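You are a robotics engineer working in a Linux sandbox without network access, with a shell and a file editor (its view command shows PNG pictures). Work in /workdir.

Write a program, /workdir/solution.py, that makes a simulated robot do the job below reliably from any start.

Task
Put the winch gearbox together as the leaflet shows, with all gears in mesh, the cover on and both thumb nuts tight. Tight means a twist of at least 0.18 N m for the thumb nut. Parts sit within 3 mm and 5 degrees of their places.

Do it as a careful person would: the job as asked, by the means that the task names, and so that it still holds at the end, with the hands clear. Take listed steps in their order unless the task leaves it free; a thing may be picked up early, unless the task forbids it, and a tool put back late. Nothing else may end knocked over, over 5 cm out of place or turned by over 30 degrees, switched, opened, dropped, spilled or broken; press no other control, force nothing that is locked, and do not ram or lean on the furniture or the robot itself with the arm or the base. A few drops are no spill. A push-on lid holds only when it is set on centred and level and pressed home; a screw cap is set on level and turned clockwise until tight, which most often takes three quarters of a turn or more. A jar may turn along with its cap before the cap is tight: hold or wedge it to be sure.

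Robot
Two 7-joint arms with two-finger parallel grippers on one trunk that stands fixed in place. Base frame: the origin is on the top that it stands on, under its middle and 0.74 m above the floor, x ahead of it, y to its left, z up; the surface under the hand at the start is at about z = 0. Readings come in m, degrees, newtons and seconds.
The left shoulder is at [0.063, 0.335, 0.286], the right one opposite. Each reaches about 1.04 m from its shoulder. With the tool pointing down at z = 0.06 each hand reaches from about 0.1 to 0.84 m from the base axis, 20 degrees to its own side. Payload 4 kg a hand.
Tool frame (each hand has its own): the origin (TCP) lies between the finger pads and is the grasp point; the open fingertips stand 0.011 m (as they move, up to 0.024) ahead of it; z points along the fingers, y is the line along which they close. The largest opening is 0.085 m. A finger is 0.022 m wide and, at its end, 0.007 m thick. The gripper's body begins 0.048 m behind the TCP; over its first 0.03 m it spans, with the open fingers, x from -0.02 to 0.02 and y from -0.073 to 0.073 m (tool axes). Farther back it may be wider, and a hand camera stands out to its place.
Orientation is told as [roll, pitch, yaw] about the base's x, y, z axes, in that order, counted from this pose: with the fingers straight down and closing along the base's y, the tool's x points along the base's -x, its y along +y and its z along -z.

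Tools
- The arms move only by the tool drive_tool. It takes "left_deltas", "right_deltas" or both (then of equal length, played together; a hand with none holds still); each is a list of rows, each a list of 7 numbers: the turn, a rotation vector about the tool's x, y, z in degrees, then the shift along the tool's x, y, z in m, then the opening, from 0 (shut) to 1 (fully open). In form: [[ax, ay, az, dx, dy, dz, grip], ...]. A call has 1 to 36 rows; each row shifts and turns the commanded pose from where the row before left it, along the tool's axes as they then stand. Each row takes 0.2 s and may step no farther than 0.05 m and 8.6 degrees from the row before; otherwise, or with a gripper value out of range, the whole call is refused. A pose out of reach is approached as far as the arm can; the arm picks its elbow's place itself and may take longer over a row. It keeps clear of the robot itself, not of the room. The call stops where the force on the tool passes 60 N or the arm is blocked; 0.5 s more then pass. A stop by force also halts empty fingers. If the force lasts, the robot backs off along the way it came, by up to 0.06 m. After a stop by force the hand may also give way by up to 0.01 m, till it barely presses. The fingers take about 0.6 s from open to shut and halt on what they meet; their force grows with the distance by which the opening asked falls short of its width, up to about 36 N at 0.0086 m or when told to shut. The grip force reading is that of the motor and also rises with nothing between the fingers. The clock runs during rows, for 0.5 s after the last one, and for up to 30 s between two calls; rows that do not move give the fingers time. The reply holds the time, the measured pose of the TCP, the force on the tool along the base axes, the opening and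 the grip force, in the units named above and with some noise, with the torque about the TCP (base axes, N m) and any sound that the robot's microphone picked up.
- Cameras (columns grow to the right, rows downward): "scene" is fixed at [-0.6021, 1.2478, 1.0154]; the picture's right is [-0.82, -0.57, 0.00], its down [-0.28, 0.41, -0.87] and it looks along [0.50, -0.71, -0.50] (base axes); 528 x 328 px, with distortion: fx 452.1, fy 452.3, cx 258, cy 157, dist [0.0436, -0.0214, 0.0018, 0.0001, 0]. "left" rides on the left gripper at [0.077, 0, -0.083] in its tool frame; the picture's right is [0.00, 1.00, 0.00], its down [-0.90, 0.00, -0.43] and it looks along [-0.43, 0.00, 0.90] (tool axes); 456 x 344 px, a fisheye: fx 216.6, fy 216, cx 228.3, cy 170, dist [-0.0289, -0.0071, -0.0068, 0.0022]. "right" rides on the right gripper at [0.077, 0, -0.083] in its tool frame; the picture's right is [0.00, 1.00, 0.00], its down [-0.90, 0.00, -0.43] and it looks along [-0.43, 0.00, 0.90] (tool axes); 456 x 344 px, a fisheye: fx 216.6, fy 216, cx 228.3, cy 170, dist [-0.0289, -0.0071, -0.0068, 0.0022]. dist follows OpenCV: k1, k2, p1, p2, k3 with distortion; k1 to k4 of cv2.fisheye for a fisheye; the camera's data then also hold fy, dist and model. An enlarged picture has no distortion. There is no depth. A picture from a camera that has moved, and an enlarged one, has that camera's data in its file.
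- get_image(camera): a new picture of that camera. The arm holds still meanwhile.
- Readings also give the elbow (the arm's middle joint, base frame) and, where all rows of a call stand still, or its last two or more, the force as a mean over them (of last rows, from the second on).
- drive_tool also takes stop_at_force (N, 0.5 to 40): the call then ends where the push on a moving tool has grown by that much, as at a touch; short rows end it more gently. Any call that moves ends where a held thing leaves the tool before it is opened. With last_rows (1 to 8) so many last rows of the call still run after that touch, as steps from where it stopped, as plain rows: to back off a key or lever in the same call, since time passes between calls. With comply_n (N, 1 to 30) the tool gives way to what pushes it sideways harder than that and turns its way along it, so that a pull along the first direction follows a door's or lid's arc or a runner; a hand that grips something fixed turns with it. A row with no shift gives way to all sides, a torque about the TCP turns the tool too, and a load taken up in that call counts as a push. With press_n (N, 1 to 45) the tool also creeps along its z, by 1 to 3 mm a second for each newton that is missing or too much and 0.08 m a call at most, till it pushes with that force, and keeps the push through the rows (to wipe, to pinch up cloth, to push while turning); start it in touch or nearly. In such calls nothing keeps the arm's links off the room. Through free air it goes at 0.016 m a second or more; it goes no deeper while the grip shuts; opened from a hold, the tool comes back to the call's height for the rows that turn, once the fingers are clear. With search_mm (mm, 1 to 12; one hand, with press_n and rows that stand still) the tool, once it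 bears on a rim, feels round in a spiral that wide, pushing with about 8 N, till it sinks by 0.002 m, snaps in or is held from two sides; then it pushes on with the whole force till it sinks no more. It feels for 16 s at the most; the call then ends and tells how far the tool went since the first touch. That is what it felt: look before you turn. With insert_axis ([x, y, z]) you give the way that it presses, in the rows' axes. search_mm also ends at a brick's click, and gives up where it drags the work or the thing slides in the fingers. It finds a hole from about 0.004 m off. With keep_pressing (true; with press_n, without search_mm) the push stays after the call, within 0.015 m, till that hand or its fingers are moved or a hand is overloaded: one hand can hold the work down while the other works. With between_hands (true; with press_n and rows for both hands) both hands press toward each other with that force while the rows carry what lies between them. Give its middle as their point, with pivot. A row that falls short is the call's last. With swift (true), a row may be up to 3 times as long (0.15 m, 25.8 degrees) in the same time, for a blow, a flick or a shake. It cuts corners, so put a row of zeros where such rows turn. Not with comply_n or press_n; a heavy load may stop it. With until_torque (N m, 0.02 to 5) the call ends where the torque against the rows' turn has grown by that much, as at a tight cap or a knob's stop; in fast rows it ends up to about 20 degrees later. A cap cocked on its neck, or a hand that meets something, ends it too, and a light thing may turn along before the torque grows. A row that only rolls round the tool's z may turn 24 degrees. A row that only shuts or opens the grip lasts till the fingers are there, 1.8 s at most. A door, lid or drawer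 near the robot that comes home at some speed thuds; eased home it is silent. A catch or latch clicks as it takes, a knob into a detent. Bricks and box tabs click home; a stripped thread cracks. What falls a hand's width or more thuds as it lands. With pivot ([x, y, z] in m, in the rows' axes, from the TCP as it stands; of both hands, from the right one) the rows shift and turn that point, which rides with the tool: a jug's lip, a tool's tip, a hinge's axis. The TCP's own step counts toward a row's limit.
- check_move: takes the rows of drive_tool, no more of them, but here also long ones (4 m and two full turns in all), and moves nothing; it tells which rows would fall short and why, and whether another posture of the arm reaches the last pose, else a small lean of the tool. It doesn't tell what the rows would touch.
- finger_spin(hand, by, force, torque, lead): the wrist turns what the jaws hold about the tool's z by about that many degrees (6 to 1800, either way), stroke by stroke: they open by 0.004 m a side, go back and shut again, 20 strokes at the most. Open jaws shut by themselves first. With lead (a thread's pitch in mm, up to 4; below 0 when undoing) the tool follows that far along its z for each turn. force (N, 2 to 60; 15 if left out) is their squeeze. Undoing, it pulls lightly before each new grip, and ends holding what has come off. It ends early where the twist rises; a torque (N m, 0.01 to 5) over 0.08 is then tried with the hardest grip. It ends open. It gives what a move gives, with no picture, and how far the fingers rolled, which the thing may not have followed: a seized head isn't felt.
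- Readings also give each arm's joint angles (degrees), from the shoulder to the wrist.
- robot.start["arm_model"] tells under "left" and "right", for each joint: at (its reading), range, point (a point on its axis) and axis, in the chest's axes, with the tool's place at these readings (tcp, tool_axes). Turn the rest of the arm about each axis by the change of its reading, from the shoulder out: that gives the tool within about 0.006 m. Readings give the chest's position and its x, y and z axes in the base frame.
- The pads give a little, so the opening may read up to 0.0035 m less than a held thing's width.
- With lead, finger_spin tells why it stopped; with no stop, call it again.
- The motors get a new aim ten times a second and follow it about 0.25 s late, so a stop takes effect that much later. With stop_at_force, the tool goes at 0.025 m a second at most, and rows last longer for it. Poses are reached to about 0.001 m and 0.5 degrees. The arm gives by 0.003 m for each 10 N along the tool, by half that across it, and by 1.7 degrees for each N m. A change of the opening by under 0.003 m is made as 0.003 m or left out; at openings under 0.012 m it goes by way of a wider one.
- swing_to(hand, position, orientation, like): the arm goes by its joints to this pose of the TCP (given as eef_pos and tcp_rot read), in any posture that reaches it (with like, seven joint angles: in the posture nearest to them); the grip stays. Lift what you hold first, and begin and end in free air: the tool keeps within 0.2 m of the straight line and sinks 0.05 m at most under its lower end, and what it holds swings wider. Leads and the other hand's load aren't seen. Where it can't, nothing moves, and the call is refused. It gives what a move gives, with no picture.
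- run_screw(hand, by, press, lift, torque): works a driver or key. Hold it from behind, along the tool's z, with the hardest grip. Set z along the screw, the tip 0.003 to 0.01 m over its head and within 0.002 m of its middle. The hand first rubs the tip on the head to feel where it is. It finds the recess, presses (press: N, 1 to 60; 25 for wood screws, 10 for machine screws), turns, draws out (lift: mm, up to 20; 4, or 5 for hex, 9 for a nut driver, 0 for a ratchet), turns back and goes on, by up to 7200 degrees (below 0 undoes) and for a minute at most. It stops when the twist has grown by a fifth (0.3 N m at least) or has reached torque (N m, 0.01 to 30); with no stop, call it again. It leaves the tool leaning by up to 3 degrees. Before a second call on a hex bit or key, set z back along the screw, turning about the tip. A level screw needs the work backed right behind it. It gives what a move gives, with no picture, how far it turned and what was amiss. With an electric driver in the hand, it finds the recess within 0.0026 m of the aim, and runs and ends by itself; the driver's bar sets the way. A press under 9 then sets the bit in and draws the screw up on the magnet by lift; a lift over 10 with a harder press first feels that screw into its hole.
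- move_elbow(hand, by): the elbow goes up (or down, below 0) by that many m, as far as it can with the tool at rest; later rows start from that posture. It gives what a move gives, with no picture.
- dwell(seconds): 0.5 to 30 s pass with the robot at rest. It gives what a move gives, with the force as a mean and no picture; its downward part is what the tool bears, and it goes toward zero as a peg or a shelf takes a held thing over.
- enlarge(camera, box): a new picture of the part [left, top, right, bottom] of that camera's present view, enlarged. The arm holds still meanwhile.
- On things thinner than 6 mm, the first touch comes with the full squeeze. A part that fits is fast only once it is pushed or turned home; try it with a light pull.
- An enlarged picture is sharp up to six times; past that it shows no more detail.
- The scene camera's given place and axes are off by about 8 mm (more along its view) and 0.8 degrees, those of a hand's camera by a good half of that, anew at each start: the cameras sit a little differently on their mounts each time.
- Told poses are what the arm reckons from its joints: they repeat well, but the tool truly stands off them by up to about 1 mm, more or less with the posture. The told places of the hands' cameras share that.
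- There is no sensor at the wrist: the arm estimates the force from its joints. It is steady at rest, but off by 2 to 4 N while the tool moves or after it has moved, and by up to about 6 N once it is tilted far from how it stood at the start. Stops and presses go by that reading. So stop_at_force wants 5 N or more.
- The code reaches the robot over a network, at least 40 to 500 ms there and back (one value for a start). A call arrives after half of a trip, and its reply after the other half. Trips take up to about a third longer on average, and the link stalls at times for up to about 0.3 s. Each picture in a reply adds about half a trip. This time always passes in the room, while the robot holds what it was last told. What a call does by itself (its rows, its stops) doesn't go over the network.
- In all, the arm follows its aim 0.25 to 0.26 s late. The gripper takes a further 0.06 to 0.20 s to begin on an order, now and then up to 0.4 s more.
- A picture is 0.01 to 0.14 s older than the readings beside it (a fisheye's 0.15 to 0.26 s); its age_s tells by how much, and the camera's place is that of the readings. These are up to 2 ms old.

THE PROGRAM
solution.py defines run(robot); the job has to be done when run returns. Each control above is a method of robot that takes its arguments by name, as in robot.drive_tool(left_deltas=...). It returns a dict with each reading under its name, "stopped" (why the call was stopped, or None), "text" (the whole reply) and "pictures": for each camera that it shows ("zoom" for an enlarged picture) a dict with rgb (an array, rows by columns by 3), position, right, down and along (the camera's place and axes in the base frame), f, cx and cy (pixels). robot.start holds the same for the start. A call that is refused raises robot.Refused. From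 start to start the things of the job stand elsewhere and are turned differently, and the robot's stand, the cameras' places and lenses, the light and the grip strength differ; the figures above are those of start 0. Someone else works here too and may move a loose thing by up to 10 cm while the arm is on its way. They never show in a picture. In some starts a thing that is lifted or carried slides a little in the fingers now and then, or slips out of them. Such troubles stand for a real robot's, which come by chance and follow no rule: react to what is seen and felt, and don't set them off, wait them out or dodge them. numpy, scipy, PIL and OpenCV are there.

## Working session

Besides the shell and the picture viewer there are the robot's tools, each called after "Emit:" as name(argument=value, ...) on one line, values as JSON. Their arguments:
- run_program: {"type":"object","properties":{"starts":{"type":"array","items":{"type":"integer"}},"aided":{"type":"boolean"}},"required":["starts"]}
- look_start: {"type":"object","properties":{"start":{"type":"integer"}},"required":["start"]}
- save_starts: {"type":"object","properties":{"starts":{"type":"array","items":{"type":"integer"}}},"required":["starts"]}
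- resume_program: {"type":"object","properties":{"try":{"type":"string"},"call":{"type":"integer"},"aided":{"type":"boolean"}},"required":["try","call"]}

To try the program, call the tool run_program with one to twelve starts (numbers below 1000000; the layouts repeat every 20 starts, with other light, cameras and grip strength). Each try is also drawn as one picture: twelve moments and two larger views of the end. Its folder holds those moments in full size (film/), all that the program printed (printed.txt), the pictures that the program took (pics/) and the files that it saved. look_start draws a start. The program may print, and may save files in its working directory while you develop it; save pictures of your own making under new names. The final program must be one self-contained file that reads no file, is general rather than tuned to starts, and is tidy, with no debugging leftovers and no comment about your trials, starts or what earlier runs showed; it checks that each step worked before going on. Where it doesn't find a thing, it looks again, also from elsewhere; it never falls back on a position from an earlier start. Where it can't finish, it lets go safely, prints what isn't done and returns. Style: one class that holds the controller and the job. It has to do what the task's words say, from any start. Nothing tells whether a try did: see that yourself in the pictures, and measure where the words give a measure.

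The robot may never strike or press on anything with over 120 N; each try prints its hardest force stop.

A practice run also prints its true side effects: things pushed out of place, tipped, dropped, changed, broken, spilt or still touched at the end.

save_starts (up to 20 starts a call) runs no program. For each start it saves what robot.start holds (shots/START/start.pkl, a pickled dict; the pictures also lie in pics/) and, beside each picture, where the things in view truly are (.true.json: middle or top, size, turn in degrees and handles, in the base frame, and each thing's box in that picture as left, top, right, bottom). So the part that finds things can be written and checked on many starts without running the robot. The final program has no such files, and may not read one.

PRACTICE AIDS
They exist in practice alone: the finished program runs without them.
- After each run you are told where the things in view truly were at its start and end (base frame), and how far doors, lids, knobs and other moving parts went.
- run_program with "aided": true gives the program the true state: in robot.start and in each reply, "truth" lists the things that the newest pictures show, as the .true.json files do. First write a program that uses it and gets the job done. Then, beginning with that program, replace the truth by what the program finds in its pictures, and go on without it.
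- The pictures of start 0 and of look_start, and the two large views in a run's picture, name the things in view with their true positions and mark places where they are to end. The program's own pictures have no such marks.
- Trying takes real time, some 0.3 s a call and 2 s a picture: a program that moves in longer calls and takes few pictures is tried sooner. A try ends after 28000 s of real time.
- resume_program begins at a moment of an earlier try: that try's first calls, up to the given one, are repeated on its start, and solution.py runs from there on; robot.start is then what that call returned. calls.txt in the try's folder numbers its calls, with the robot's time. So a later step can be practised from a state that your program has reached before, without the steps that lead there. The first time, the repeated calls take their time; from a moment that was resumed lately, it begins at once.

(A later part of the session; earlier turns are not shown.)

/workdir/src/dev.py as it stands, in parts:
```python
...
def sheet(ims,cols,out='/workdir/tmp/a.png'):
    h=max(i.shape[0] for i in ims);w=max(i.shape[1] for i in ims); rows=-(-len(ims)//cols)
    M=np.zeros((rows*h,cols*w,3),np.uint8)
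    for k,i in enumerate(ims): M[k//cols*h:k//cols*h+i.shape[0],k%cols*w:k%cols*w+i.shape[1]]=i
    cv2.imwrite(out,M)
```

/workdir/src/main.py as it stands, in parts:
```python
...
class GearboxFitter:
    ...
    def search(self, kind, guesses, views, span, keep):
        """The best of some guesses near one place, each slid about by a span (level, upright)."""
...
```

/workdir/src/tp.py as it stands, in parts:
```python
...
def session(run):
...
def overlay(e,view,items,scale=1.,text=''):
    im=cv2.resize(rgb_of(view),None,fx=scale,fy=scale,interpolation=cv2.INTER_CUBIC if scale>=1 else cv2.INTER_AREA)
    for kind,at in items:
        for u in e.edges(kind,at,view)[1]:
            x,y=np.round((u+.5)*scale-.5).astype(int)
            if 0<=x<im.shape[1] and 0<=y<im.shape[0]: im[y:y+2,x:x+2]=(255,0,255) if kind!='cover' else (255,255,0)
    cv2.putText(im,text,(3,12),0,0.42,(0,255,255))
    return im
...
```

```bash
cd /workdir/runs; awk '/> tighten/{f=1} f{print}' 019_start46/log.txt | cut -c1-260 | head -90
```

```text
 299  503.1 2460 > tighten thumb nut 1
 300  509.0 2475  > inspect left thumb nut 1
 302  512.8 2487   best check_case case [0.3418 -0.0006 0.0120 h0.1 t0.0] s0.57 TRUE d[-0.2, -0.6, -10.0] dyaw -89.9 tilt 0
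 303  512.8 2490   best inspect nut [0.3414 0.0766 0.0835 h0.1 t1.0] s0.89 TRUE d[-0.5, -0.5, 2.0] dyaw 171.1 tilt 0
 303  512.8 2490  < inspect [-0.0004 0.0772 0.0715 h-0.0 t1.0]
 305  521.1 2515  - drive_ l 13 {'stop_at_force': 8} [0.3413, 0.0774, 0.1131] F [-0.5, -0.3, 1.4] gap 0.0364 0.0  
 305  521.1 2515  > run_nut left [0.3414 0.0766 0.1130 az77.3 t0.0] 0.0362 0.0242
 307  526.4 2604   - drive_ l 10 {'until_torque': 0.25} [0.3424, 0.0764, 0.1133] F [1.4, -3.8, 0.0] gap 0.0263 18.5  
 311  537.0 2728   - drive_ l 10 {'until_torque': 0.25} [0.3418, 0.0764, 0.1118] F [4.6, -2.1, 1.2] gap 0.0259 17.0  
 314  546.4 2841   - drive_ l 10 {'until_torque': 0.25} [0.3423, 0.0766, 0.1117] F [1.5, -3.4, 1.6] gap 0.0259 17.2  
 317  555.5 2951   - drive_ l 10 {'until_torque': 0.25} [0.3418, 0.0764, 0.1104] F [1.2, -1.9, 3.4] gap 0.0259 16.9  
 321  566.2 3072   - drive_ l 10 {'until_torque': 0.25} [0.3426, 0.0768, 0.1104] F [2.9, -0.8, 0.8] gap 0.0259 17.3  
 325  577.6 3188   - drive_ l 10 {'until_torque': 0.25} [0.3426, 0.0768, 0.1097] F [4.1, -1.8, -1.9] gap 0.0259 17.3  
 329  585.4 3252   - drive_ l 10 {'until_torque': 0.25} [0.3425, 0.0776, 0.1083] F [-0.7, -0.8, 0.6] gap 0.0259 17.1 stopped in row 2 (left hand): the torque grew by the amount asked; the commanded pose is now the measured one 
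 332  596.5 3359   - finger l 0 {'by': 60, 'lead': 1.0, 'torque': 0.3} [0.3419, 0.0767, 0.1081] F [0.4, -0.8, 1.6] gap 0.0407 0.1 fingers rolled: 60.0 | strokes: 1 
 333  602.9 3444   - finger l 0 {'by': 60, 'lead': 1.0, 'torque': 0.3} [0.3421, 0.0766, 0.1081] F [-0.4, -0.5, 0.4] gap 0.0407 0.0 fingers rolled: 60.0 | strokes: 1 
 334  609.4 3526   - finger l 0 {'by': 60, 'lead': 1.0, 'torque': 0.3} [0.3423, 0.0766, 0.1079] F [0.6, -3.0, -0.3] gap 0.0407 0.0 fingers rolled: 60.0 | strokes: 1 
 334  609.4 3526  < run_nut False
 334  609.4 3526  > let_go left 0.0362
 336  612.4 3535  > inspect left thumb nut 1
 337  612.4 3537   best check_case case [0.3420 -0.0009 0.0120 h-0.1 t0.0] s0.69 TRUE d[0.0, -0.9, -10.0] dyaw 89.9 tilt 0
 338  612.4 3539   best inspect nut [0.3420 0.0774 0.0780 h-0.1 t1.1] s0.82 TRUE d[-0.1, 0.3, 0.5] dyaw 11.9 tilt 0
 338  612.4 3539  < inspect [-0.0002 0.0783 0.0660 h-0.0 t1.1]
 340  622.3 3561  - drive_ l 13 {'stop_at_force': 8} [0.3416, 0.0775, 0.1077] F [0.4, 0.8, 0.8] gap 0.036 0.1  
 340  622.3 3561  > run_nut left [0.3420 0.0774 0.1075 az77.4 t0.0] 0.0362 0.0242
 342  625.2 3608   - drive_ l 10 {'until_torque': 0.25} [0.3427, 0.0767, 0.108] F [2.3, -1.1, -0.8] gap 0.0266 18.8 stopped in row 3 (left hand): the torque grew by the amount asked; the commanded pose is now the measured one 
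 345  636.0 3729   - finger l 0 {'by': 60, 'lead': 1.0, 'torque': 0.3} [0.3423, 0.0778, 0.1067] F [0.0, -2.7, 1.4] gap 0.0407 0.1 fingers rolled: 60.0 | strokes: 1 
 346  642.4 3822   - finger l 0 {'by': 60, 'lead': 1.0, 'torque': 0.3} [0.3425, 0.0768, 0.1067] F [-0.4, -0.9, -0.7] gap 0.0407 0.0 fingers rolled: 60.0 | strokes: 1 
 347  648.9 3922   - finger l 0 {'by': 60, 'lead': 1.0, 'torque': 0.3} [0.342, 0.0763, 0.1066] F [1.2, 0.4, 0.2] gap 0.0407 0.0 fingers rolled: 60.0 | strokes: 1 
 347  648.9 3922  < run_nut False
 347  648.9 3922  > let_go left 0.0362
 349  651.9 3930  > inspect left thumb nut 1
 350  651.9 3932   best check_case case [0.3421 -0.0015 0.0120 h-0.2 t0.0] s0.68 TRUE d[0.1, -1.5, -10.0] dyaw 89.8 tilt 0
 351  651.9 3935   best inspect nut [0.3417 0.0768 0.0778 h-0.2 t0.7] s0.81 TRUE d[-0.3, -0.3, 1.3] dyaw -113.2 tilt 0
 351  651.9 3935  < inspect [-0.0006 0.0783 0.0658 h0.0 t0.7]
 353  662.0 3965  - drive_ l 12 {'stop_at_force': 8} [0.3424, 0.0768, 0.1085] F [0.7, -1.8, 0.4] gap 0.0367 0.0  
 353  662.0 3965  > run_nut left [0.3417 0.0768 0.1073 az77.3 t0.0] 0.0362 0.0242
 355  668.1 4074   - drive_ l 10 {'until_torque': 0.25} [0.3422, 0.0768, 0.108] F [0.5, -2.1, 1.5] gap 0.0266 19.4 stopped in row 9 (left hand): the torque grew by the amount asked; the commanded pose is now the measured one 
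 358  679.4 4169   - finger l 0 {'by': 60, 'lead': 1.0, 'torque': 0.3} [0.3424, 0.0769, 0.106] F [1.0, -0.3, -0.3] gap 0.0407 0.0 fingers rolled: 60.0 | strokes: 1 
 359  694.1 4362   - finger l 0 {'by': 60, 'lead': 1.0, 'torque': 0.3} [0.3424, 0.0765, 0.1057] F [0.3, -1.9, -0.4] gap 0.0403 0.0 fingers rolled: 60.0 | strokes: 2 
 360  701.8 4471   - finger l 0 {'by': 60, 'lead': 1.0, 'torque': 0.3} [0.3421, 0.0766, 0.1055] F [0.8, 1.8, -0.7] gap 0.0392 0.1 fingers rolled: 60.0 | strokes: 1 
 360  701.8 4471  < run_nut False
 360  701.8 4471  > let_go left 0.0362
 362  705.1 4479  > inspect left thumb nut 1
 363  705.1 4481   best check_case case [0.3425 -0.0014 0.0120 h0.1 t0.0] s0.55 TRUE d[0.5, -1.4, -10.0] dyaw -89.9 tilt 0
 364  705.1 4483   best inspect nut [0.3416 0.0771 0.0770 h0.1 t1.1] s0.88 TRUE d[-0.4, -0.0, 1.5] dyaw -172.9 tilt 0
 364  705.1 4483  < inspect [-0.0008 0.0785 0.0650 h-0.0 t1.1]
 366  714.7 4506  - drive_ l 13 {'stop_at_force': 8} [0.3421, 0.0767, 0.1068] F [-0.3, 0.1, 1.3] gap 0.0364 0.1  
 366  714.7 4506  > run_nut left [0.3416 0.0771 0.1065 az77.4 t0.0] 0.0362 0.0242
 368  719.5 4583   - drive_ l 10 {'until_torque': 0.25} [0.3427, 0.0771, 0.1074] F [-0.3, 0.5, 0.1] gap 0.0266 15.6  
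 372  730.6 4695   - drive_ l 10 {'until_torque': 0.25} [0.3424, 0.0768, 0.1068] F [0.7, -0.1, 0.9] gap 0.0266 16.6  
 376  738.1 4774   - drive_ l 10 {'until_torque': 0.25} [0.3422, 0.0776, 0.1046] F [0.6, 0.0, 1.2] gap 0.0266 17.0 stopped in row 2 (left hand): the torque grew by the amount asked; the commanded pose is now the measured one 
 379  754.5 4992   - finger l 0 {'by': 60, 'lead': 1.0, 'torque': 0.3} [0.3415, 0.0763, 0.1041] F [-0.2, 1.0, -0.7] gap 0.0403 0.0 fingers rolled: 11.0 | strokes: 2 | stopped: the twist at the wrist rose to the torque asked for 
 379  754.5 4992  < run_nut True
 379  754.5 4992  > let_go left 0.0362
 381  757.6 5002 > clear_hands
 383  767.3 5032  - swing_ l 0 {'position': [0.33, 0.53, 0.33], 'orientation': [0, 0, 180], 'like': [-13, 4, 25, 98, 0, 78, 38]} [0.33, 0.5303, 0.3299] F [-1.1, -0.6, 0.4] gap 0.0364 0.0  [115  -4 154  99   2  78  38]
 383  767.3 5032 END real 5032 s cpu 79 s mem 218 MB {'drive_tool': 3377, 'swing_to': 50, 'enlarge': 347, 'check_move': 71, 'finger_spin': 1098}
```

```bash
cd /workdir/runs; awk '/> tighten/{f=1} f{print}' 019_start42/log.txt | cut -c1-330 | head -36; cat ../src/v1.py
```

```text
 248  503.0 2412 > tighten thumb nut 1
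 249  509.5 2429  > inspect left thumb nut 1
 251  513.9 2446   best check_case case [0.3418 -0.0504 0.0120 h-0.3 t0.0] s0.63 TRUE d[-0.2, -0.4, -10.0] dyaw 89.7 tilt 0
 252  513.9 2449   best inspect nut [0.3413 0.0276 0.0830 h-0.2 t3.4] s0.83 TRUE d[-0.4, 0.3, 1.5] dyaw 131.8 tilt 0
 252  513.9 2449  < inspect [-0.0008 0.0780 0.0710 h0.0 t3.4]
 254  523.3 2477  - drive_ l 12 {'stop_at_force': 8} [0.3412, 0.0277, 0.1129] F [3.5, 0.0, -0.7] gap 0.0363 0.1  
 254  523.3 2477  > run_nut left [0.3413 0.0276 0.1125 az72.3 t0.0] 0.0362 0.0242
 256  530.0 2586   - drive_ l 10 {'until_torque': 0.25} [0.342, 0.0272, 0.1131] F [4.8, -0.5, 0.0] gap 0.026 17.9  
 260  540.6 2708   - drive_ l 10 {'until_torque': 0.25} [0.3408, 0.027, 0.1106] F [0.9, -1.3, -1.3] gap 0.026 17.7  
 264  552.7 2852   - drive_ l 10 {'until_torque': 0.25} [0.3403, 0.0271, 0.1102] F [1.2, -2.3, 0.2] gap 0.026 18.2  
 268  564.6 2996   - drive_ l 10 {'until_torque': 0.25} [0.3414, 0.0271, 0.11] F [-0.7, 0.7, 2.3] gap 0.026 18.3  
 272  575.2 3112   - drive_ l 10 {'until_torque': 0.25} [0.3408, 0.0273, 0.1092] F [0.5, -4.1, 0.3] gap 0.026 17.6  
 276  586.2 3238   - drive_ l 10 {'until_torque': 0.25} [0.3412, 0.0273, 0.1078] F [1.1, -0.1, -0.7] gap 0.026 18.0  
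 280  596.9 3356   - drive_ l 10 {'until_torque': 0.25} [0.3405, 0.0273, 0.1076] F [-0.6, -2.7, -1.8] gap 0.026 18.6  
 283  606.8 3478   - drive_ l 10 {'until_torque': 0.25} [0.3408, 0.0272, 0.107] F [-1.8, -2.8, -1.7] gap 0.026 17.8  
 287  619.1 3630   - drive_ l 10 {'until_torque': 0.25} [0.3407, 0.0274, 0.1066] F [-2.1, -2.6, -1.0] gap 0.026 18.4  
 291  632.6 3808   - drive_ l 10 {'until_torque': 0.25} [0.3412, 0.027, 0.1061] F [2.3, -0.6, -0.8] gap 0.0264 17.0 stopped in row 9 (left hand): the torque grew by the amount asked; the commanded pose is now the measured one 
 294  649.9 4014   - finger l 0 {'by': 60, 'lead': 1.0, 'torque': 0.3} [0.342, 0.0276, 0.1061] F [2.1, 1.5, 0.0] gap 0.0407 0.0 fingers rolled: 1.0 | strokes: 2 | stopped: the twist at the wrist rose to the torque asked for 
 294  649.9 4014  < run_nut True
 294  649.9 4014  > let_go left 0.0362
 296  653.8 4028  > inspect left thumb nut 1
 297  653.8 4031   best check_case case [0.3415 -0.0509 0.0120 h-0.4 t0.0] s0.75 TRUE d[-0.5, -0.9, -10.0] dyaw 89.6 tilt 0
 298  653.8 4035   best inspect nut [0.3409 0.0258 0.0771 h-0.3 t3.1] s0.73 TRUE d[-0.9, -0.8, 1.6] dyaw 146.7 tilt 0
 298  653.8 4035  < inspect [-0.0011 0.0767 0.0651 h0.1 t3.1]
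 298  653.8 4035 > fit_in thumb nut 2
 300  665.7 4065  - swing_ l 0 {'position': [0.33, 0.53, 0.33], 'orientation': [0, 0, 180], 'like': [-13, 4, 25, 98, 0, 78, 38]} [0.33, 0.5297, 0.3304] F [1.8, 1.6, -2.2] gap 0.0361 0.1  [-9  4 30 99 -2 78 39]
 300  665.7 4065  > examine right nut[0.1821 -0.3877 0.0121 h0.0 t6.2] s0.78
 304  673.5 4089   best examine nut [0.1817 -0.3863 0.0126 h0.4 t1.5] s0.80 TRUE d[-1.2, 0.9, 0.1] dyaw -103.6 tilt 0
 304  673.5 4089  < examine True
 304  673.5 4089  > pick_up right nut[0.1818 -0.3859 0.0120 h0.4 t0.0] s0.80
 304  673.5 4089   > choose right <4644> nut[0.1818 -0.3859 0.0120 h0.4 t0.0] s0.80
 305  673.5 4092   < choose opt c5.4 [0.1847 -0.3869 0.0428 az-19.6 t30.0]
 307  679.0 4104   best pick_up nut [0.1812 -0.3858 0.0125 h0.4 t0.0] s0.85 TRUE d[-1.8, 1.2, -0.0] dyaw -103.6 tilt 0
 308  683.2 4114   - drive_ r 14 {'stop_at_force': 8} [0.1851, -0.3863, 0.0432] F [0.9, -2.4, 2.8] gap 0.0416 0.0  
 309  685.0 4120   - drive_ r 1  [0.1852, -0.3862, 0.0431] F [1.0, -2.3, 2.7] gap 0.0268 37.5  
 311  688.4 4137   best in_hand nut [0.1811 -0.3847 0.1208 h0.7 t0.4] s0.90 TRUE d[-0.9, 0.4, 1.3] dyaw -103.3 tilt 0
from tp import *
for run in sys.argv[1:]:
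    print('==',run); on=False
    for n,(name,kw,r) in enumerate(stream('/workdir/runs/%s/tape.pkl'%run)):
        if 'until_torque' in kw and not on: on=n
        if name=='enlarge' and on:
            print(n,'   nuts',[(t['centre'][2],t['yaw']) for t in r['truth'] if t['name']=='thumb nut' and t['centre'][2]>0.07], [(t['yaw']) for t in r['truth'] if t['name']=='winch gear case'])
        if on and name in('drive_tool','finger_spin'):
            h=kw.get('hand') or ('left' if 'left_deltas' in kw else 'right'); rows=kw.get(h+'_deltas',[[0]*7])
            print(n,name[:5],len(rows),'rz%.0f'%rows[-1][2],'g%.2f'%rows[-1][6],'yaw',r[h+'_tcp_rot'][2],'T',r[h+'_torque'],'F',r[h+'_wrist_force'],'gap',r[h+'_finger_gap'],r[h+'_gripper_force'],'j7',r[h+'_joint angles'][6],(r['stopped'] or '')[:22],r.get('fingers rolled',''))
```

```bash
cd /workdir/src; python3 v1.py 019_start46 | cut -c1-200 | awk '/nuts/ || /finge/ || /rz24/'; grep -m3 "drive_ . 1  " ../runs/019_start46/log.txt | cut -c1-150
```

```text
307 drive 10 rz24 g0.28 yaw 17.3 T [0.12, 0.15, 0.06] F [1.4, -3.8, 0.0] gap 0.0263 18.5 j7 59.3  
311 drive 10 rz24 g0.28 yaw 17.3 T [0.1, 0.33, 0.11] F [4.6, -2.1, 1.2] gap 0.0259 17.0 j7 64.9  
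314 drive 10 rz24 g0.28 yaw 17.4 T [0.41, 0.04, -0.13] F [1.5, -3.4, 1.6] gap 0.0259 17.2 j7 58.9  
317 drive 10 rz24 g0.28 yaw 17.4 T [0.19, 0.12, -0.1] F [1.2, -1.9, 3.4] gap 0.0259 16.9 j7 64.2  
321 drive 10 rz24 g0.28 yaw 17.6 T [0.17, 0.3, 0.02] F [2.9, -0.8, 0.8] gap 0.0259 17.3 j7 57.9  
325 drive 10 rz24 g0.28 yaw 17.0 T [0.26, 0.22, -0.04] F [4.1, -1.8, -1.9] gap 0.0259 17.3 j7 64.0  
329 drive 10 rz24 g0.28 yaw -117.8 T [0.29, 0.11, 0.11] F [-0.7, -0.8, 0.6] gap 0.0259 17.1 j7 -53.6 stopped in row 2 (left 
332 finge 1 rz0 g0.00 yaw -163.0 T [0.09, 0.22, 0.05] F [0.4, -0.8, 1.6] gap 0.0407 0.1 j7 -26.5  60.0
333 finge 1 rz0 g0.00 yaw 137.3 T [0.16, 0.11, -0.12] F [-0.4, -0.5, 0.4] gap 0.0407 0.0 j7 12.4  60.0
334 finge 1 rz0 g0.00 yaw 77.0 T [0.61, 0.24, 0.05] F [0.6, -3.0, -0.3] gap 0.0407 0.0 j7 54.4  60.0
337    nuts [(0.085, -12.0)] [-90.0]
338    nuts [(0.085, -12.0)] [-90.0]
342 drive 10 rz24 g0.28 yaw -157.5 T [0.12, 0.36, -0.13] F [2.3, -1.1, -0.8] gap 0.0266 18.8 j7 -69.8 stopped in row 3 (left 
345 finge 1 rz0 g0.00 yaw -162.7 T [0.55, 0.26, -0.03] F [0.0, -2.7, 1.4] gap 0.0407 0.1 j7 -61.9  60.0
346 finge 1 rz0 g0.00 yaw 137.5 T [0.14, 0.26, 0.01] F [-0.4, -0.9, -0.7] gap 0.0407 0.0 j7 -12.9  60.0
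347 finge 1 rz0 g0.00 yaw 77.2 T [0.03, 0.37, -0.1] F [1.2, 0.4, 0.2] gap 0.0407 0.0 j7 35.9  60.0
350    nuts [(0.084, 113.0)] [-90.0]
351    nuts [(0.084, 113.0)] [-90.0]
355 drive 10 rz24 g0.28 yaw 61.0 T [0.37, 0.24, -0.15] F [0.5, -2.1, 1.5] gap 0.0266 19.4 j7 41.9 stopped in row 9 (left 
358 finge 1 rz0 g0.00 yaw -162.7 T [0.13, 0.39, -0.02] F [1.0, -0.3, -0.3] gap 0.0407 0.0 j7 -31.7  60.0
359 finge 1 rz0 g0.00 yaw 157.2 T [0.4, 0.24, -0.03] F [0.3, -1.9, -0.4] gap 0.0403 0.0 j7 -8.0  60.0
360 finge 1 rz0 g0.00 yaw 97.0 T [-0.15, 0.45, 0.04] F [0.8, 1.8, -0.7] gap 0.0392 0.1 j7 33.9  60.0
363    nuts [(0.083, 173.0)] [-90.0]
364    nuts [(0.083, 173.0)] [-90.0]
368 drive 10 rz24 g0.28 yaw 17.2 T [0.28, 0.26, -0.08] F [-0.3, 0.5, 0.1] gap 0.0266 15.6 j7 63.3  
372 drive 10 rz24 g0.28 yaw 17.3 T [0.09, 0.11, -0.06] F [0.7, -0.1, 0.9] gap 0.0266 16.6 j7 58.6  
376 drive 10 rz24 g0.28 yaw -119.4 T [0.03, 0.03, -0.02] F [0.6, 0.0, 1.2] gap 0.0266 17.0 j7 -46.1 stopped in row 2 (left 
379 finge 1 rz0 g0.00 yaw -116.7 T [-0.09, 0.3, -0.18] F [-0.2, 1.0, -0.7] gap 0.0403 0.0 j7 -49.5 the twist at the wrist 11.0
  53  102.9  369   - drive_ l 1  [0.3261, 0.1525, 0.0427] F [1.9, 1.5, -0.3] gap 0.0119 28.5  
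  99  177.6  694   - drive_ r 1  [0.288, 0.0284, 0.0787] F [0.0, -3.2, 1.1] gap 0.0119 29.4  
 123  216.6  895   - drive_ l 1  [0.2204, 0.0764, 0.0528] F [0.3, -1.8, -0.2] gap 0.022 29.5  
```

```bash
cd /workdir/src; python3 v1.py 019_start48 | cut -c1-200 | awk '/nuts/ || /finge/ || /rz24/'; grep -m3 "drive_ . 1  " ../runs/019_start48/log.txt | cut -c1-150
```

```text
453 drive 10 rz24 g0.28 yaw 141.0 T [0.1, 0.17, 0.21] F [0.8, 0.2, 0.2] gap 0.0269 17.6 j7 -24.7 stopped in row 5 (left 
456 finge 1 rz0 g0.00 yaw -167.3 T [-0.04, 0.29, 0.0] F [0.3, 0.0, 0.3] gap 0.0408 0.1 j7 -62.7  60.0
457 finge 1 rz0 g0.00 yaw 132.4 T [0.27, 0.08, 0.08] F [-0.2, -0.3, -1.0] gap 0.0408 0.1 j7 -12.3  60.0
458 finge 1 rz0 g0.00 yaw 72.4 T [0.26, 0.09, 0.03] F [-0.1, -0.2, 0.8] gap 0.0408 0.1 j7 37.2  60.0
461    nuts [(0.089, -105.0)] [-90.0]
462    nuts [(0.089, -105.0)] [-90.0]
466 drive 10 rz24 g0.28 yaw 12.9 T [0.09, 0.14, -0.03] F [-1.3, 1.3, 2.4] gap 0.0269 17.5 j7 66.8  
470 drive 10 rz24 g0.28 yaw -160.0 T [0.02, 0.06, 0.31] F [-0.8, -0.1, -0.1] gap 0.0269 15.0 j7 -39.6 stopped in row 3 (left 
473 finge 1 rz0 g0.00 yaw -166.9 T [0.29, 0.31, 0.13] F [0.8, -0.1, 0.5] gap 0.0392 0.0 j7 -40.9  60.0
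474 finge 1 rz0 g0.00 yaw 133.0 T [0.06, 0.12, -0.03] F [-0.4, 0.8, -0.1] gap 0.0392 0.1 j7 2.4  60.0
475 finge 1 rz0 g0.00 yaw 72.9 T [-0.02, 0.08, 0.18] F [-0.2, 0.6, 0.3] gap 0.0392 0.0 j7 46.9  60.0
478    nuts [(0.087, 149.0)] [-90.0]
479    nuts [(0.087, 149.0)] [-90.0]
483 drive 10 rz24 g0.28 yaw 12.6 T [0.14, -0.16, 0.18] F [-3.6, -1.2, 2.3] gap 0.0259 17.9 j7 67.8  
487 drive 10 rz24 g0.28 yaw -131.0 T [-0.01, 0.05, 0.05] F [-1.2, 0.4, 2.0] gap 0.0259 16.2 j7 -55.9 stopped in row 2 (left 
489 finge 1 rz0 g0.00 yaw -166.7 T [0.0, 0.07, 0.19] F [-0.9, 1.4, 0.9] gap 0.0403 0.0 j7 -35.6  60.0
490 finge 1 rz0 g0.00 yaw 133.2 T [-0.04, -0.12, 0.2] F [-0.4, 0.4, 0.1] gap 0.0403 0.1 j7 6.5  60.0
491 finge 1 rz0 g0.00 yaw 73.2 T [0.16, 0.0, 0.01] F [0.0, 0.1, -1.2] gap 0.0397 0.1 j7 49.4  60.0
494    nuts [(0.086, 62.0)] [-90.0]
495    nuts [(0.086, 62.0)] [-90.0]
499 drive 10 rz24 g0.28 yaw -127.0 T [0.27, 0.27, 0.06] F [1.8, -0.5, 0.4] gap 0.0264 17.4 j7 -90.4 stopped in row 2 (left 
502 finge 1 rz0 g0.00 yaw -167.0 T [0.25, -0.11, 0.2] F [-0.9, -0.7, 0.0] gap 0.0408 0.1 j7 -57.3  60.0
503 finge 1 rz0 g0.00 yaw 133.3 T [0.17, 0.18, -0.11] F [0.6, 0.2, 0.1] gap 0.0408 0.2 j7 -9.5  60.0
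504 finge 1 rz0 g0.00 yaw 73.2 T [-0.05, 0.09, 0.19] F [-0.7, -0.1, 0.8] gap 0.0408 0.1 j7 38.7  60.0
  80  174.6  580   - drive_ r 1  [0.283, 0.2139, 0.044] F [0.5, -0.3, 1.9] gap 0.012 27.3  
 111  239.5  847   - drive_ l 1  [0.298, 0.171, 0.0429] F [-0.9, 0.9, 0.2] gap 0.012 26.8  
 142  304.6 1148   - drive_ r 1  [0.2691, 0.2089, 0.0443] F [-1.3, 1.7, 1.2] gap 0.012 26.5  
```

```bash
cd /workdir/src; for r in 40 42 43 55 56 57 58; do echo "== $r grip $(grep -m1 'drive_ . 1  ' ../runs/019_start$r/log.txt | awk '{print $NF}')"; python3 v1.py 019_start$r | python3 -c "
import sys,re
out=[]
for l in sys.stdin:
    if 'rz24' in l:
        m=re.search(r'T \[.*?, .*?, (.*?)\]',l); s=re.search(r'row (\d+)',l)
        out.append(m[1]+('!r'+s[1] if s else ''))
    elif 'finge' in l:
        m=re.search(r'T \[.*?, .*?, (.*?)\]',l)
        out.append('FS(%s%s)'%(l.split()[-1],' rose' if 'twist' in l else ''))
    elif 'nuts' in l:
        t=l.split('nuts')[1].strip().split('] [')[0]
        if not out or out[-1].strip()!=t: out.append('\n  '+t if False else t)
print(' '.join(out))
"; done; ls ../runs/019_start46; tail -5 ../runs/019_start46/calls.txt
```

```text
== 40 grip 30.2
-0.02 -0.01 0.06 0.03 -0.01 -0.04 -0.05 -0.05 0.02 -0.02 0.11 -0.21!r2 FS(2.0 rose) [(0.083, -4.0) [(0.083, -4.0), (0.129, 86.0) [(0.083, -4.0) [(0.083, -4.0), (0.128, -2.0) [(0.083, -4.0), (0.106, -12.0) [(0.083, -4.0), (0.107, -12.0) [(0.083, -4.0), (0.102, -12.0) [(0.083, -4.0), (0.089, -12.0) 0.03 0.08 0.04 -0.02 0.15 -0.05 -0.02 0.02 0.11 0.02!r6 FS(11.0 rose) [(0.083, -4.0), (0.083, -26.0)
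== 42 grip 37.4
0.01 0.07 -0.01 0.05 0.01 0.11 0.18 0.02 -0.02 0.05!r9 FS(1.0 rose) [(0.083, -147.0) [(0.127, 104.0), (0.083, -147.0) [(0.083, -147.0) [(0.129, 103.0), (0.083, -147.0) [(0.106, 153.0), (0.083, -147.0) [(0.101, 153.0), (0.083, -147.0) [(0.089, 150.0), (0.083, -147.0) -0.02 0.07 -0.02 0.02 -0.04 -0.09 -0.09 -0.05 0.21 -0.09!r2 FS(2.0 rose) [(0.083, 130.0), (0.083, -147.0)
== 43 grip 37.6
0.12 0.09 0.1 0.05 -0.08 0.11 -0.04 0.07 0.33 0.15 0.02!r2 FS(1.0 rose) [(0.083, 109.0) [(0.127, -98.0), (0.083, 109.0) [(0.083, 109.0) [(0.128, -98.0), (0.083, 109.0) [(0.106, -58.0), (0.083, 109.0) [(0.101, -58.0), (0.083, 109.0) [(0.089, -62.0), (0.083, 109.0) 0.0 0.12 -0.14 -0.04 -0.03 0.04 0.0!r6 FS(60.0) FS(60.0) FS(60.0) [(0.085, 4.0), (0.083, 109.0) -0.07 -0.33!r10 FS(60.0) FS(2.0 rose) [(0.083, -81.0), (0.083, 109.0)
== 55 grip 44.8
0.03 0.07 -0.01 0.07 0.06 0.08 -0.04 0.03 0.13 0.01!r2 FS(1.0 rose) [(0.083, 157.0) [(0.128, 31.0), (0.083, 157.0) [(0.108, -4.0), (0.083, 157.0) [(0.102, -4.0), (0.083, 157.0) [(0.089, -3.0), (0.083, 157.0) 0.03 0.04 0.13 0.08 -0.08 -0.08 -0.01 0.05 -0.08 0.16 -0.12!r2 FS(2.0 rose) [(0.083, -23.0), (0.083, 157.0)
== 56 grip 34.9
-0.07 0.0 0.01 -0.13 0.05 -0.14 -0.01 -0.06 0.06 -0.09!r2 FS(12.0 rose) [(0.083, 122.0) [(0.083, 122.0), (0.129, 121.0) [(0.083, 122.0) [(0.083, 122.0), (0.129, 92.0) [(0.083, 122.0), (0.108, 131.0) [(0.083, 122.0), (0.102, 132.0) [(0.083, 122.0), (0.089, 130.0) 0.11 -0.06 0.01 -0.01 -0.05 -0.01 -0.09 -0.05 0.15 -0.18!r2 FS(2.0 rose) [(0.083, 122.0), (0.083, 116.0)
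== 57 grip 29.4
-0.12 -0.05 -0.09 -0.05 -0.07 -0.17 -0.14 -0.11 0.04 -0.01!r2 FS(11.0 rose) [(0.083, 104.0) [(0.129, -174.0), (0.083, 104.0) [(0.107, 166.0), (0.083, 104.0) [(0.1, 166.0), (0.083, 104.0) [(0.089, 167.0), (0.083, 104.0) -0.01 -0.08 -0.02 -0.03 0.05 -0.02 -0.06 0.06 0.06 -0.05!r5 FS(11.0 rose) [(0.083, 152.0), (0.083, 104.0)
== 58 grip 23.5
0.03 -0.1 0.06 -0.09 0.01 -0.04!r10 FS(60.0) FS(60.0) FS(60.0) [(0.085, -180.0) -0.1!r2 FS(60.0) FS(60.0) FS(60.0) [(0.084, -30.0) -0.25 -0.04!r3 FS(60.0) FS(11.0 rose) [(0.083, -22.0) [(0.131, 136.0), (0.083, -22.0) [(0.083, -22.0) [(0.131, -110.0), (0.083, -22.0) [(0.109, -90.0), (0.083, -22.0) [(0.103, -90.0), (0.083, -22.0) [(0.083, -22.0) [(0.129, -78.0), (0.083, -22.0) [(0.107, -78.0), (0.083, -22.0) [(0.101, -78.0), (0.083, -22.0) [(0.102, -77.0), (0.083, -22.0) [(0.101, -76.0), (0.083, -22.0) [(0.083, -22.0) [(0.129, -78.0), (0.083, -22.0) [(0.108, -88.0), (0.083, -22.0) [(0.102, -88.0), (0.083, -22.0) [(0.089, -93.0), (0.083, -22.0) -0.03 -0.02 0.06 0.0!r3 FS(60.0) FS(60.0) FS(60.0) [(0.087, 43.0), (0.083, -22.0) -0.08 0.07 -0.04 -0.06 -0.01!r10 FS(60.0) FS(2.0 rose) [(0.083, -109.0), (0.083, -22.0)
calls.txt
film
film.png
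log.txt
pics
printed.txt
solution.py
tape.pkl
379 754.5 s finger_spin
380 755.5 s drive_tool
381 757.6 s drive_tool
382 761.8 s drive_tool
383 767.3 s swing_to
```

```bash
cd /workdir/src; cat v7.py; awk '/> fit_in thumb nut 1/{f=1} f{print} /> tighten/{exit}' ../runs/019_start42/log.txt | cut -c1-200 | tail -22
```

```text
from tp import *
import copy
res={}
for s in (40,42,43,46,48,55,56,57,58):
    run='019_start%d'%s; e,C,view=session(run); L=open('/workdir/runs/%s/log.txt'%run).read().split('\n')
    fill_case(e,6); plain=e.shapes['case']; cov=e.shapes['cover']; F=pose((0,0,0.045),UP*np.pi/2)
    merged=copy.copy(plain); merged.points=np.vstack([plain.points,carry(F,cov.points)]); merged.tangents=np.vstack([plain.tangents,cov.tangents@F[:3,:3].T])
    last=None
    for l in L:
        m=re.search(r'best in_hand nut \[(\S+) (\S+) (\S+) h(\S+) t(\S+)\] s(\S+) TRUE d\[(.*?)\]',l)
        if m: last=(int(l.split()[0]),np.array(m.groups()[:3],float),np.array(m[7].split(','),float),float(m[5]))
        m=re.search(r'best check_case case \[(\S+) (\S+) \S+ h(\S+) ',l)
        if m and last and int(l.split()[0])==last[0]+1 and last[3]<5:
            n=last[0]; z,w=view(n),view(n+1); nut=pose(last[1]); at=pose((float(m[1]),float(m[2]),BOARD),UP*float(m[3])*DEG)
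            for v in (z,w): v.blockers.append((nut,e.shapes['nut'].solids))
            t=[t for t in w.truth if t['name']=='winch gear case'][0]
            k=np.argmin([np.linalg.norm(carry(at,np.array([*p,77])*MM)-last[1]) for p in STUDS]); S=np.array([*STUDS[k],77])*MM
            true=np.array([*t['centre'][:2],0])+[0,0.0775*np.sign((carry(at,S)-at[:3,3])[1]),0]
            row=[]
            FREE=[4*MM,4*MM,3*MM,0,0,5*DEG]; TILT=[4*MM,4*MM,3*MM,.5*DEG,.5*DEG,5*DEG]
            for lab,sh,V,sl in (('now',plain,[w],LEVEL),('free',plain,[w],FREE),('mlevel',merged,[w],LEVEL),('mfree',merged,[w],FREE),('mtilt',merged,[w],TILT),('zlevel',merged,[w,z],LEVEL),('zfree',merged,[w,z],FREE),('ztilt',merged,[w,z],TILT)):
                e.shapes['case']=sh; a=e.fit('case',at,V,sl)
                d=(carry(a,S)-true)*1e3-last[2]; d[2]=0; d=(d@w.tool[:3,:3])[:2]
                res.setdefault(lab,[]).append([*d,(a[2,3]-BOARD)*1e3,e.score('case',a,[w])]); row.append('%s(%4.1f %4.1f z%4.1f)'%(lab[:2],*d,(a[2,3]-BOARD)*1e3))
            print(s,n,w.hand[0],'dz%.1f'%last[2][2],' '.join(row))
for k,v in res.items(): v=np.array(v); print(k,'mean',v.mean(0).round(2),'sd',v.std(0).round(2),'max',np.abs(v[:,:2]).max(0).round(1),'min score',v[:,3].min().round(2))
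 236  487.7 2303   hold [-0.3 -1.5 28.5] lean [-0.   0.6] h -49.9
 236  487.7 2303  < pick_up True
 236  487.7 2303  > insert thumb nut 1
 236  487.7 2303   > choose right <36>
 237  487.7 2307   < choose opt c0.0 [0.3423 0.0272 0.1100 az50.0 t0.6]
 237  487.7 2307   > come_over thumb nut 1 0.8727
 239  491.8 2327    best in_hand nut [0.3408 0.0291 0.0999 h0.1 t0.3] s0.82 TRUE d[-2.2, 0.2, 0.4] dyaw 131.1 tilt 1
 239  491.8 2327    hold [-0.4 -1.4 28.5] lean [-0.1  0.7] h -49.9
 240  491.8 2331    best check_case case [0.3412 -0.0501 0.0120 h0.0 t0.0] s0.71 TRUE d[-0.8, -0.1, -10.0] dyaw -90.0 tilt 0
 240  491.8 2331   < come_over True
 242  494.6 2342   best in_hand nut [0.3410 0.0279 0.0941 h0.2 t0.3] s0.81 TRUE d[-2.0, -0.1, 0.6] dyaw 131.2 tilt 0
 242  494.6 2342   hold [-0.5 -1.7 28.2] lean [-0.   0.7] h -49.8
 243  494.6 2345   best check_case case [0.3411 -0.0504 0.0120 h0.1 t0.0] s0.72 TRUE d[-0.9, -0.4, -10.0] dyaw -89.9 tilt 0
 244  499.1 2377   - drive_ r 11 {'stop_at_force': 10} [0.3416, 0.026, 0.111] F [-2.1, -2.6, 5.8] gap 0.0268 37.3  
 244  499.1 2377   > let_go right 0.0342
 246  503.0 2405  > seated right thumb nut 1
 246  503.0 2405   > inspect right thumb nut 1
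 247  503.0 2408    best check_case case [0.3414 -0.0500 0.0120 h0.0 t0.0] s0.72 TRUE d[-0.6, 0.0, -10.0] dyaw -90.0 tilt 0
 248  503.0 2412    best inspect nut [0.3403 0.0268 0.0826 h0.1 t4.0] s0.80 TRUE d[-1.3, 0.1, 1.1] dyaw 132.1 tilt 0
 248  503.0 2412   < inspect [-0.0011 0.0767 0.0706 h0.0 t4.0]
 248  503.0 2412  < seated True
 248  503.0 2412 > tighten thumb nut 1
```

```bash
cd /workdir/src; cat > w1.py <<'E'
from tp import *
ims=[]
for run,ns in (('019_start42',(239,242,248)),('019_start55',None)):
    e,C,view=session(run)
    if ns is None:
        L=open('/workdir/runs/%s/log.txt'%run).read().split('\n')
        ns=[int(l.split()[0]) for l in L if 'best in_hand nut' in l][-2:]+[int(l.split()[0]) for l in L if 'best inspect cover' in l][-1:]
    for n in ns:
        v=view(n); ims.append(overlay(e,v,[],1.0,'%s %d'%(run,n)))
sheet(ims,3)
E
python3 w1.py; sed -n 1,40p dev.py | grep -n "def sheet" -A12
```

```text
17:def sheet(ims,cols,out='/workdir/tmp/a.png'):
18-    h=max(i.shape[0] for i in ims);w=max(i.shape[1] for i in ims); rows=-(-len(ims)//cols)
19-    M=np.zeros((rows*h,cols*w,3),np.uint8)
20-    for k,i in enumerate(ims): M[k//cols*h:k//cols*h+i.shape[0],k%cols*w:k%cols*w+i.shape[1]]=i
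21-    cv2.imwrite(out,M)
```

View /workdir/tmp/a.png

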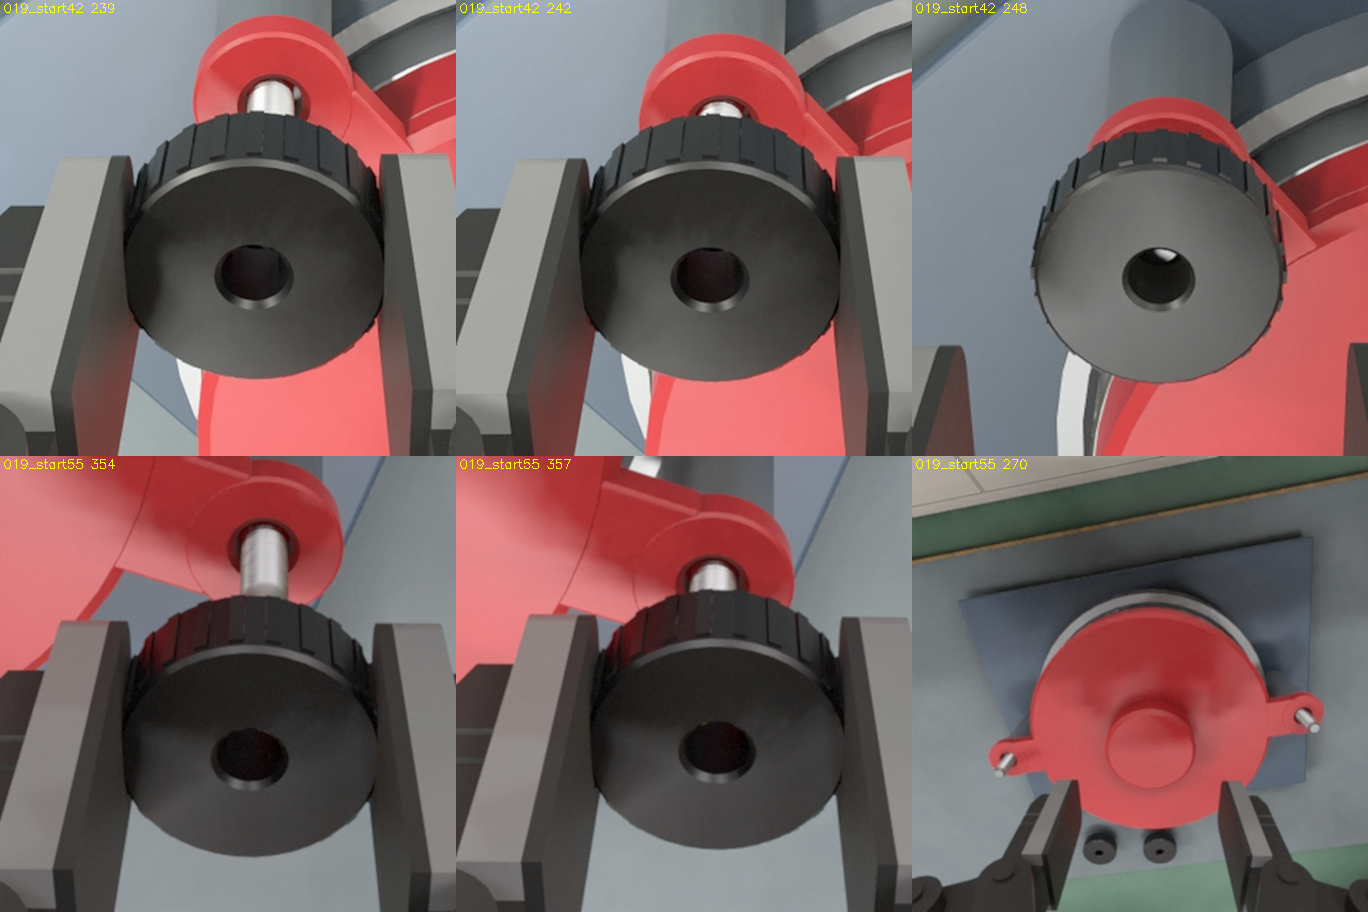

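```bash
cd /workdir/runs; grep -v "loose nut\|loose sun\|loose planet\|choose\|find_case" 019_start51/log.txt | sed -n '30,200p' | cut -c1-190 | tail -52
```

```text
 196  334.4 1520  - swing_ l 0 {'position': [0.33, 0.53, 0.33], 'orientation': [0, 0, 180], 'like': [-13, 4, 25, 98, 0, 78, 38]} [0.3297, 0.5299, 0.33] F [0.9, -1.2, -0.7] gap 0.0 25.4  [-7 
 196  334.4 1520  > examine right ring[0.2917 0.0020 0.0381 az99.4 t21.4] s0.52
 200  342.3 1556   best examine ring [0.3030 0.0048 0.0277 h2.5 t23.0] s0.32 TRUE d[10.9, -0.8, -16.0] dyaw -2.6 tilt 3
 200  342.3 1557   best examine ring [0.2969 0.0036 0.0442 az-154.7 t21.6] s0.56 TRUE d[10.8, -0.8, -14.2] dyaw -0.6 tilt 3
 200  342.3 1557  < examine True
 200  342.3 1557  > pick_up right ring[0.2969 0.0036 0.0442 az-154.7 t21.6] s0.56
 203  355.4 1612   best pick_up ring [0.2970 0.0020 0.0442 az-155.5 t21.6] s0.19 TRUE d[10.9, -2.5, -14.3] dyaw -1.4 tilt 3
 203  355.4 1612   > survey
 205  363.2 1638    - swing_ r 0 {'position': [0.33, -0.53, 0.33], 'orientation': [0, 0, 180], 'like': [-13, 4, 25, 98, 0, 78, 38]} [0.3297, -0.5301, 0.3298] F [0.7, -1.1, -1.6] gap 0.0269 0
 225  378.1 1735    case [0.2927 -0.0011 0.0120 h-0.2 t0.0] board [0.2646 -0.0006 0.0000 h0.1 t0.0]
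 225  378.1 1735    loose ring[0.2592 -0.2328 0.0178 h7.4 t6.2] s0.35 TRUE d[-28.9, -237.9, -25.2] dyaw 2.3 tilt 3
 225  378.1 1735    loose cover[0.2591 -0.2328 0.0149 h99.3 t2.8] s0.87 TRUE d[2.3, -0.7, 2.8] dyaw 0.3 tilt 0
 225  378.1 1735  < pick_up False
 225  378.1 1735  > examine right ring[0.2592 -0.2328 0.0178 h7.4 t6.2] s0.35
 229  400.3 1807   best examine ring [0.2582 -0.2326 0.0155 h4.0 t2.8] s0.33 TRUE d[-30.6, -237.9, -27.5] dyaw -1.2 tilt 3
 229  400.3 1808   best examine ring [0.2586 -0.2333 0.0314 az0.3 t2.8] s0.86 TRUE d[-30.6, -237.9, -27.5] dyaw 0.0 tilt 3
 229  400.3 1808  < examine True
 229  400.3 1808  > pick_up right ring[0.2586 -0.2333 0.0314 az0.3 t2.8] s0.86
 229  400.3 1809  < pick_up False
 230  406.4 1829  > examine left ring[0.2586 -0.2333 0.0314 az0.3 t2.8] s0.86
 234  415.6 1866   best examine ring [0.2558 -0.2305 0.0151 h6.4 t2.9] s0.33 TRUE d[-33.3, -235.1, -27.9] dyaw 1.3 tilt 3
 234  415.6 1867   best examine ring [0.2557 -0.2297 0.0311 az-4.5 t2.9] s0.89 TRUE d[-33.3, -235.1, -27.9] dyaw 1.2 tilt 3
 234  415.6 1867  < examine True
 234  415.6 1867  > pick_up left ring[0.2557 -0.2297 0.0311 az-4.5 t2.9] s0.89
 234  415.6 1869  < pick_up False
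 235  424.3 1896  > examine right ring[0.2557 -0.2297 0.0311 az-4.5 t2.9] s0.89
 239  430.9 1925   best examine ring [0.2582 -0.2315 0.0151 h0.3 t1.3] s0.32 TRUE d[-30.7, -236.3, -27.9] dyaw 3.7 tilt 3
 239  430.9 1926   best examine ring [0.2585 -0.2312 0.0311 az-2.4 t1.3] s0.86 TRUE d[-30.6, -236.3, -27.9] dyaw 0.5 tilt 3
 239  430.9 1926  < examine True
 239  430.9 1926  > pick_up right ring[0.2585 -0.2312 0.0311 az-2.4 t1.3] s0.86
 239  430.9 1930  < pick_up False
 240  439.1 1960  > examine left ring[0.2585 -0.2312 0.0311 az-2.4 t1.3] s0.86
 244  448.5 2009   best examine ring [0.2559 -0.2303 0.0146 h6.3 t2.2] s0.33 TRUE d[-33.3, -235.1, -28.4] dyaw 1.1 tilt 3
 244  448.5 2011   best examine ring [0.2554 -0.2299 0.0305 az-4.9 t2.3] s0.88 TRUE d[-33.4, -235.1, -28.5] dyaw -2.7 tilt 3
 244  448.5 2011  < examine True
 244  448.5 2011  > pick_up left ring[0.2554 -0.2299 0.0305 az-4.9 t2.3] s0.88
 244  448.5 2014  < pick_up False
 246  461.6 2066  - swing_ l 0 {'position': [0.33, 0.53, 0.33], 'orientation': [0, 0, 180], 'like': [-13, 4, 25, 98, 0, 78, 38]} [0.3303, 0.5305, 0.33] F [-1.5, -0.8, -0.5] gap 0.0 24.9  [-9
 246  461.6 2066  > examine right ring[0.2554 -0.2299 0.0305 az-4.9 t2.3] s0.88
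 250  468.1 2098   best examine ring [0.2581 -0.2317 0.0153 h1.5 t1.1] s0.32 TRUE d[-30.8, -236.6, -27.7] dyaw -3.6 tilt 3
 250  468.1 2099   best examine ring [0.2583 -0.2315 0.0313 az-4.4 t1.2] s0.87 TRUE d[-30.8, -236.6, -27.7] dyaw 0.9 tilt 3
 250  468.1 2099  < examine True
 250  468.1 2099  > pick_up right ring[0.2583 -0.2315 0.0313 az-4.4 t1.2] s0.87
 250  468.1 2104  < pick_up False
 251  477.2 2141  > examine left ring[0.2583 -0.2315 0.0313 az-4.4 t1.2] s0.87
 255  486.5 2186   best examine ring [0.2562 -0.2311 0.0143 h6.6 t2.2] s0.32 TRUE d[-32.5, -236.1, -28.7] dyaw 1.4 tilt 3
 255  486.5 2188   best examine ring [0.2569 -0.2311 0.0302 az-4.3 t2.1] s0.87 TRUE d[-32.4, -236.1, -28.8] dyaw -4.3 tilt 3
 255  486.5 2188  < examine True
 255  486.5 2188  > pick_up left ring[0.2569 -0.2311 0.0302 az-4.3 t2.1] s0.87
 255  486.5 2189  < pick_up False
 255  486.5 2189 > clear_hands
 256  495.8 2221 END real 2221 s cpu 151 s mem 233 MB {'drive_tool': 1615, 'swing_to': 48, 'enlarge': 342, 'check_move': 39}
```

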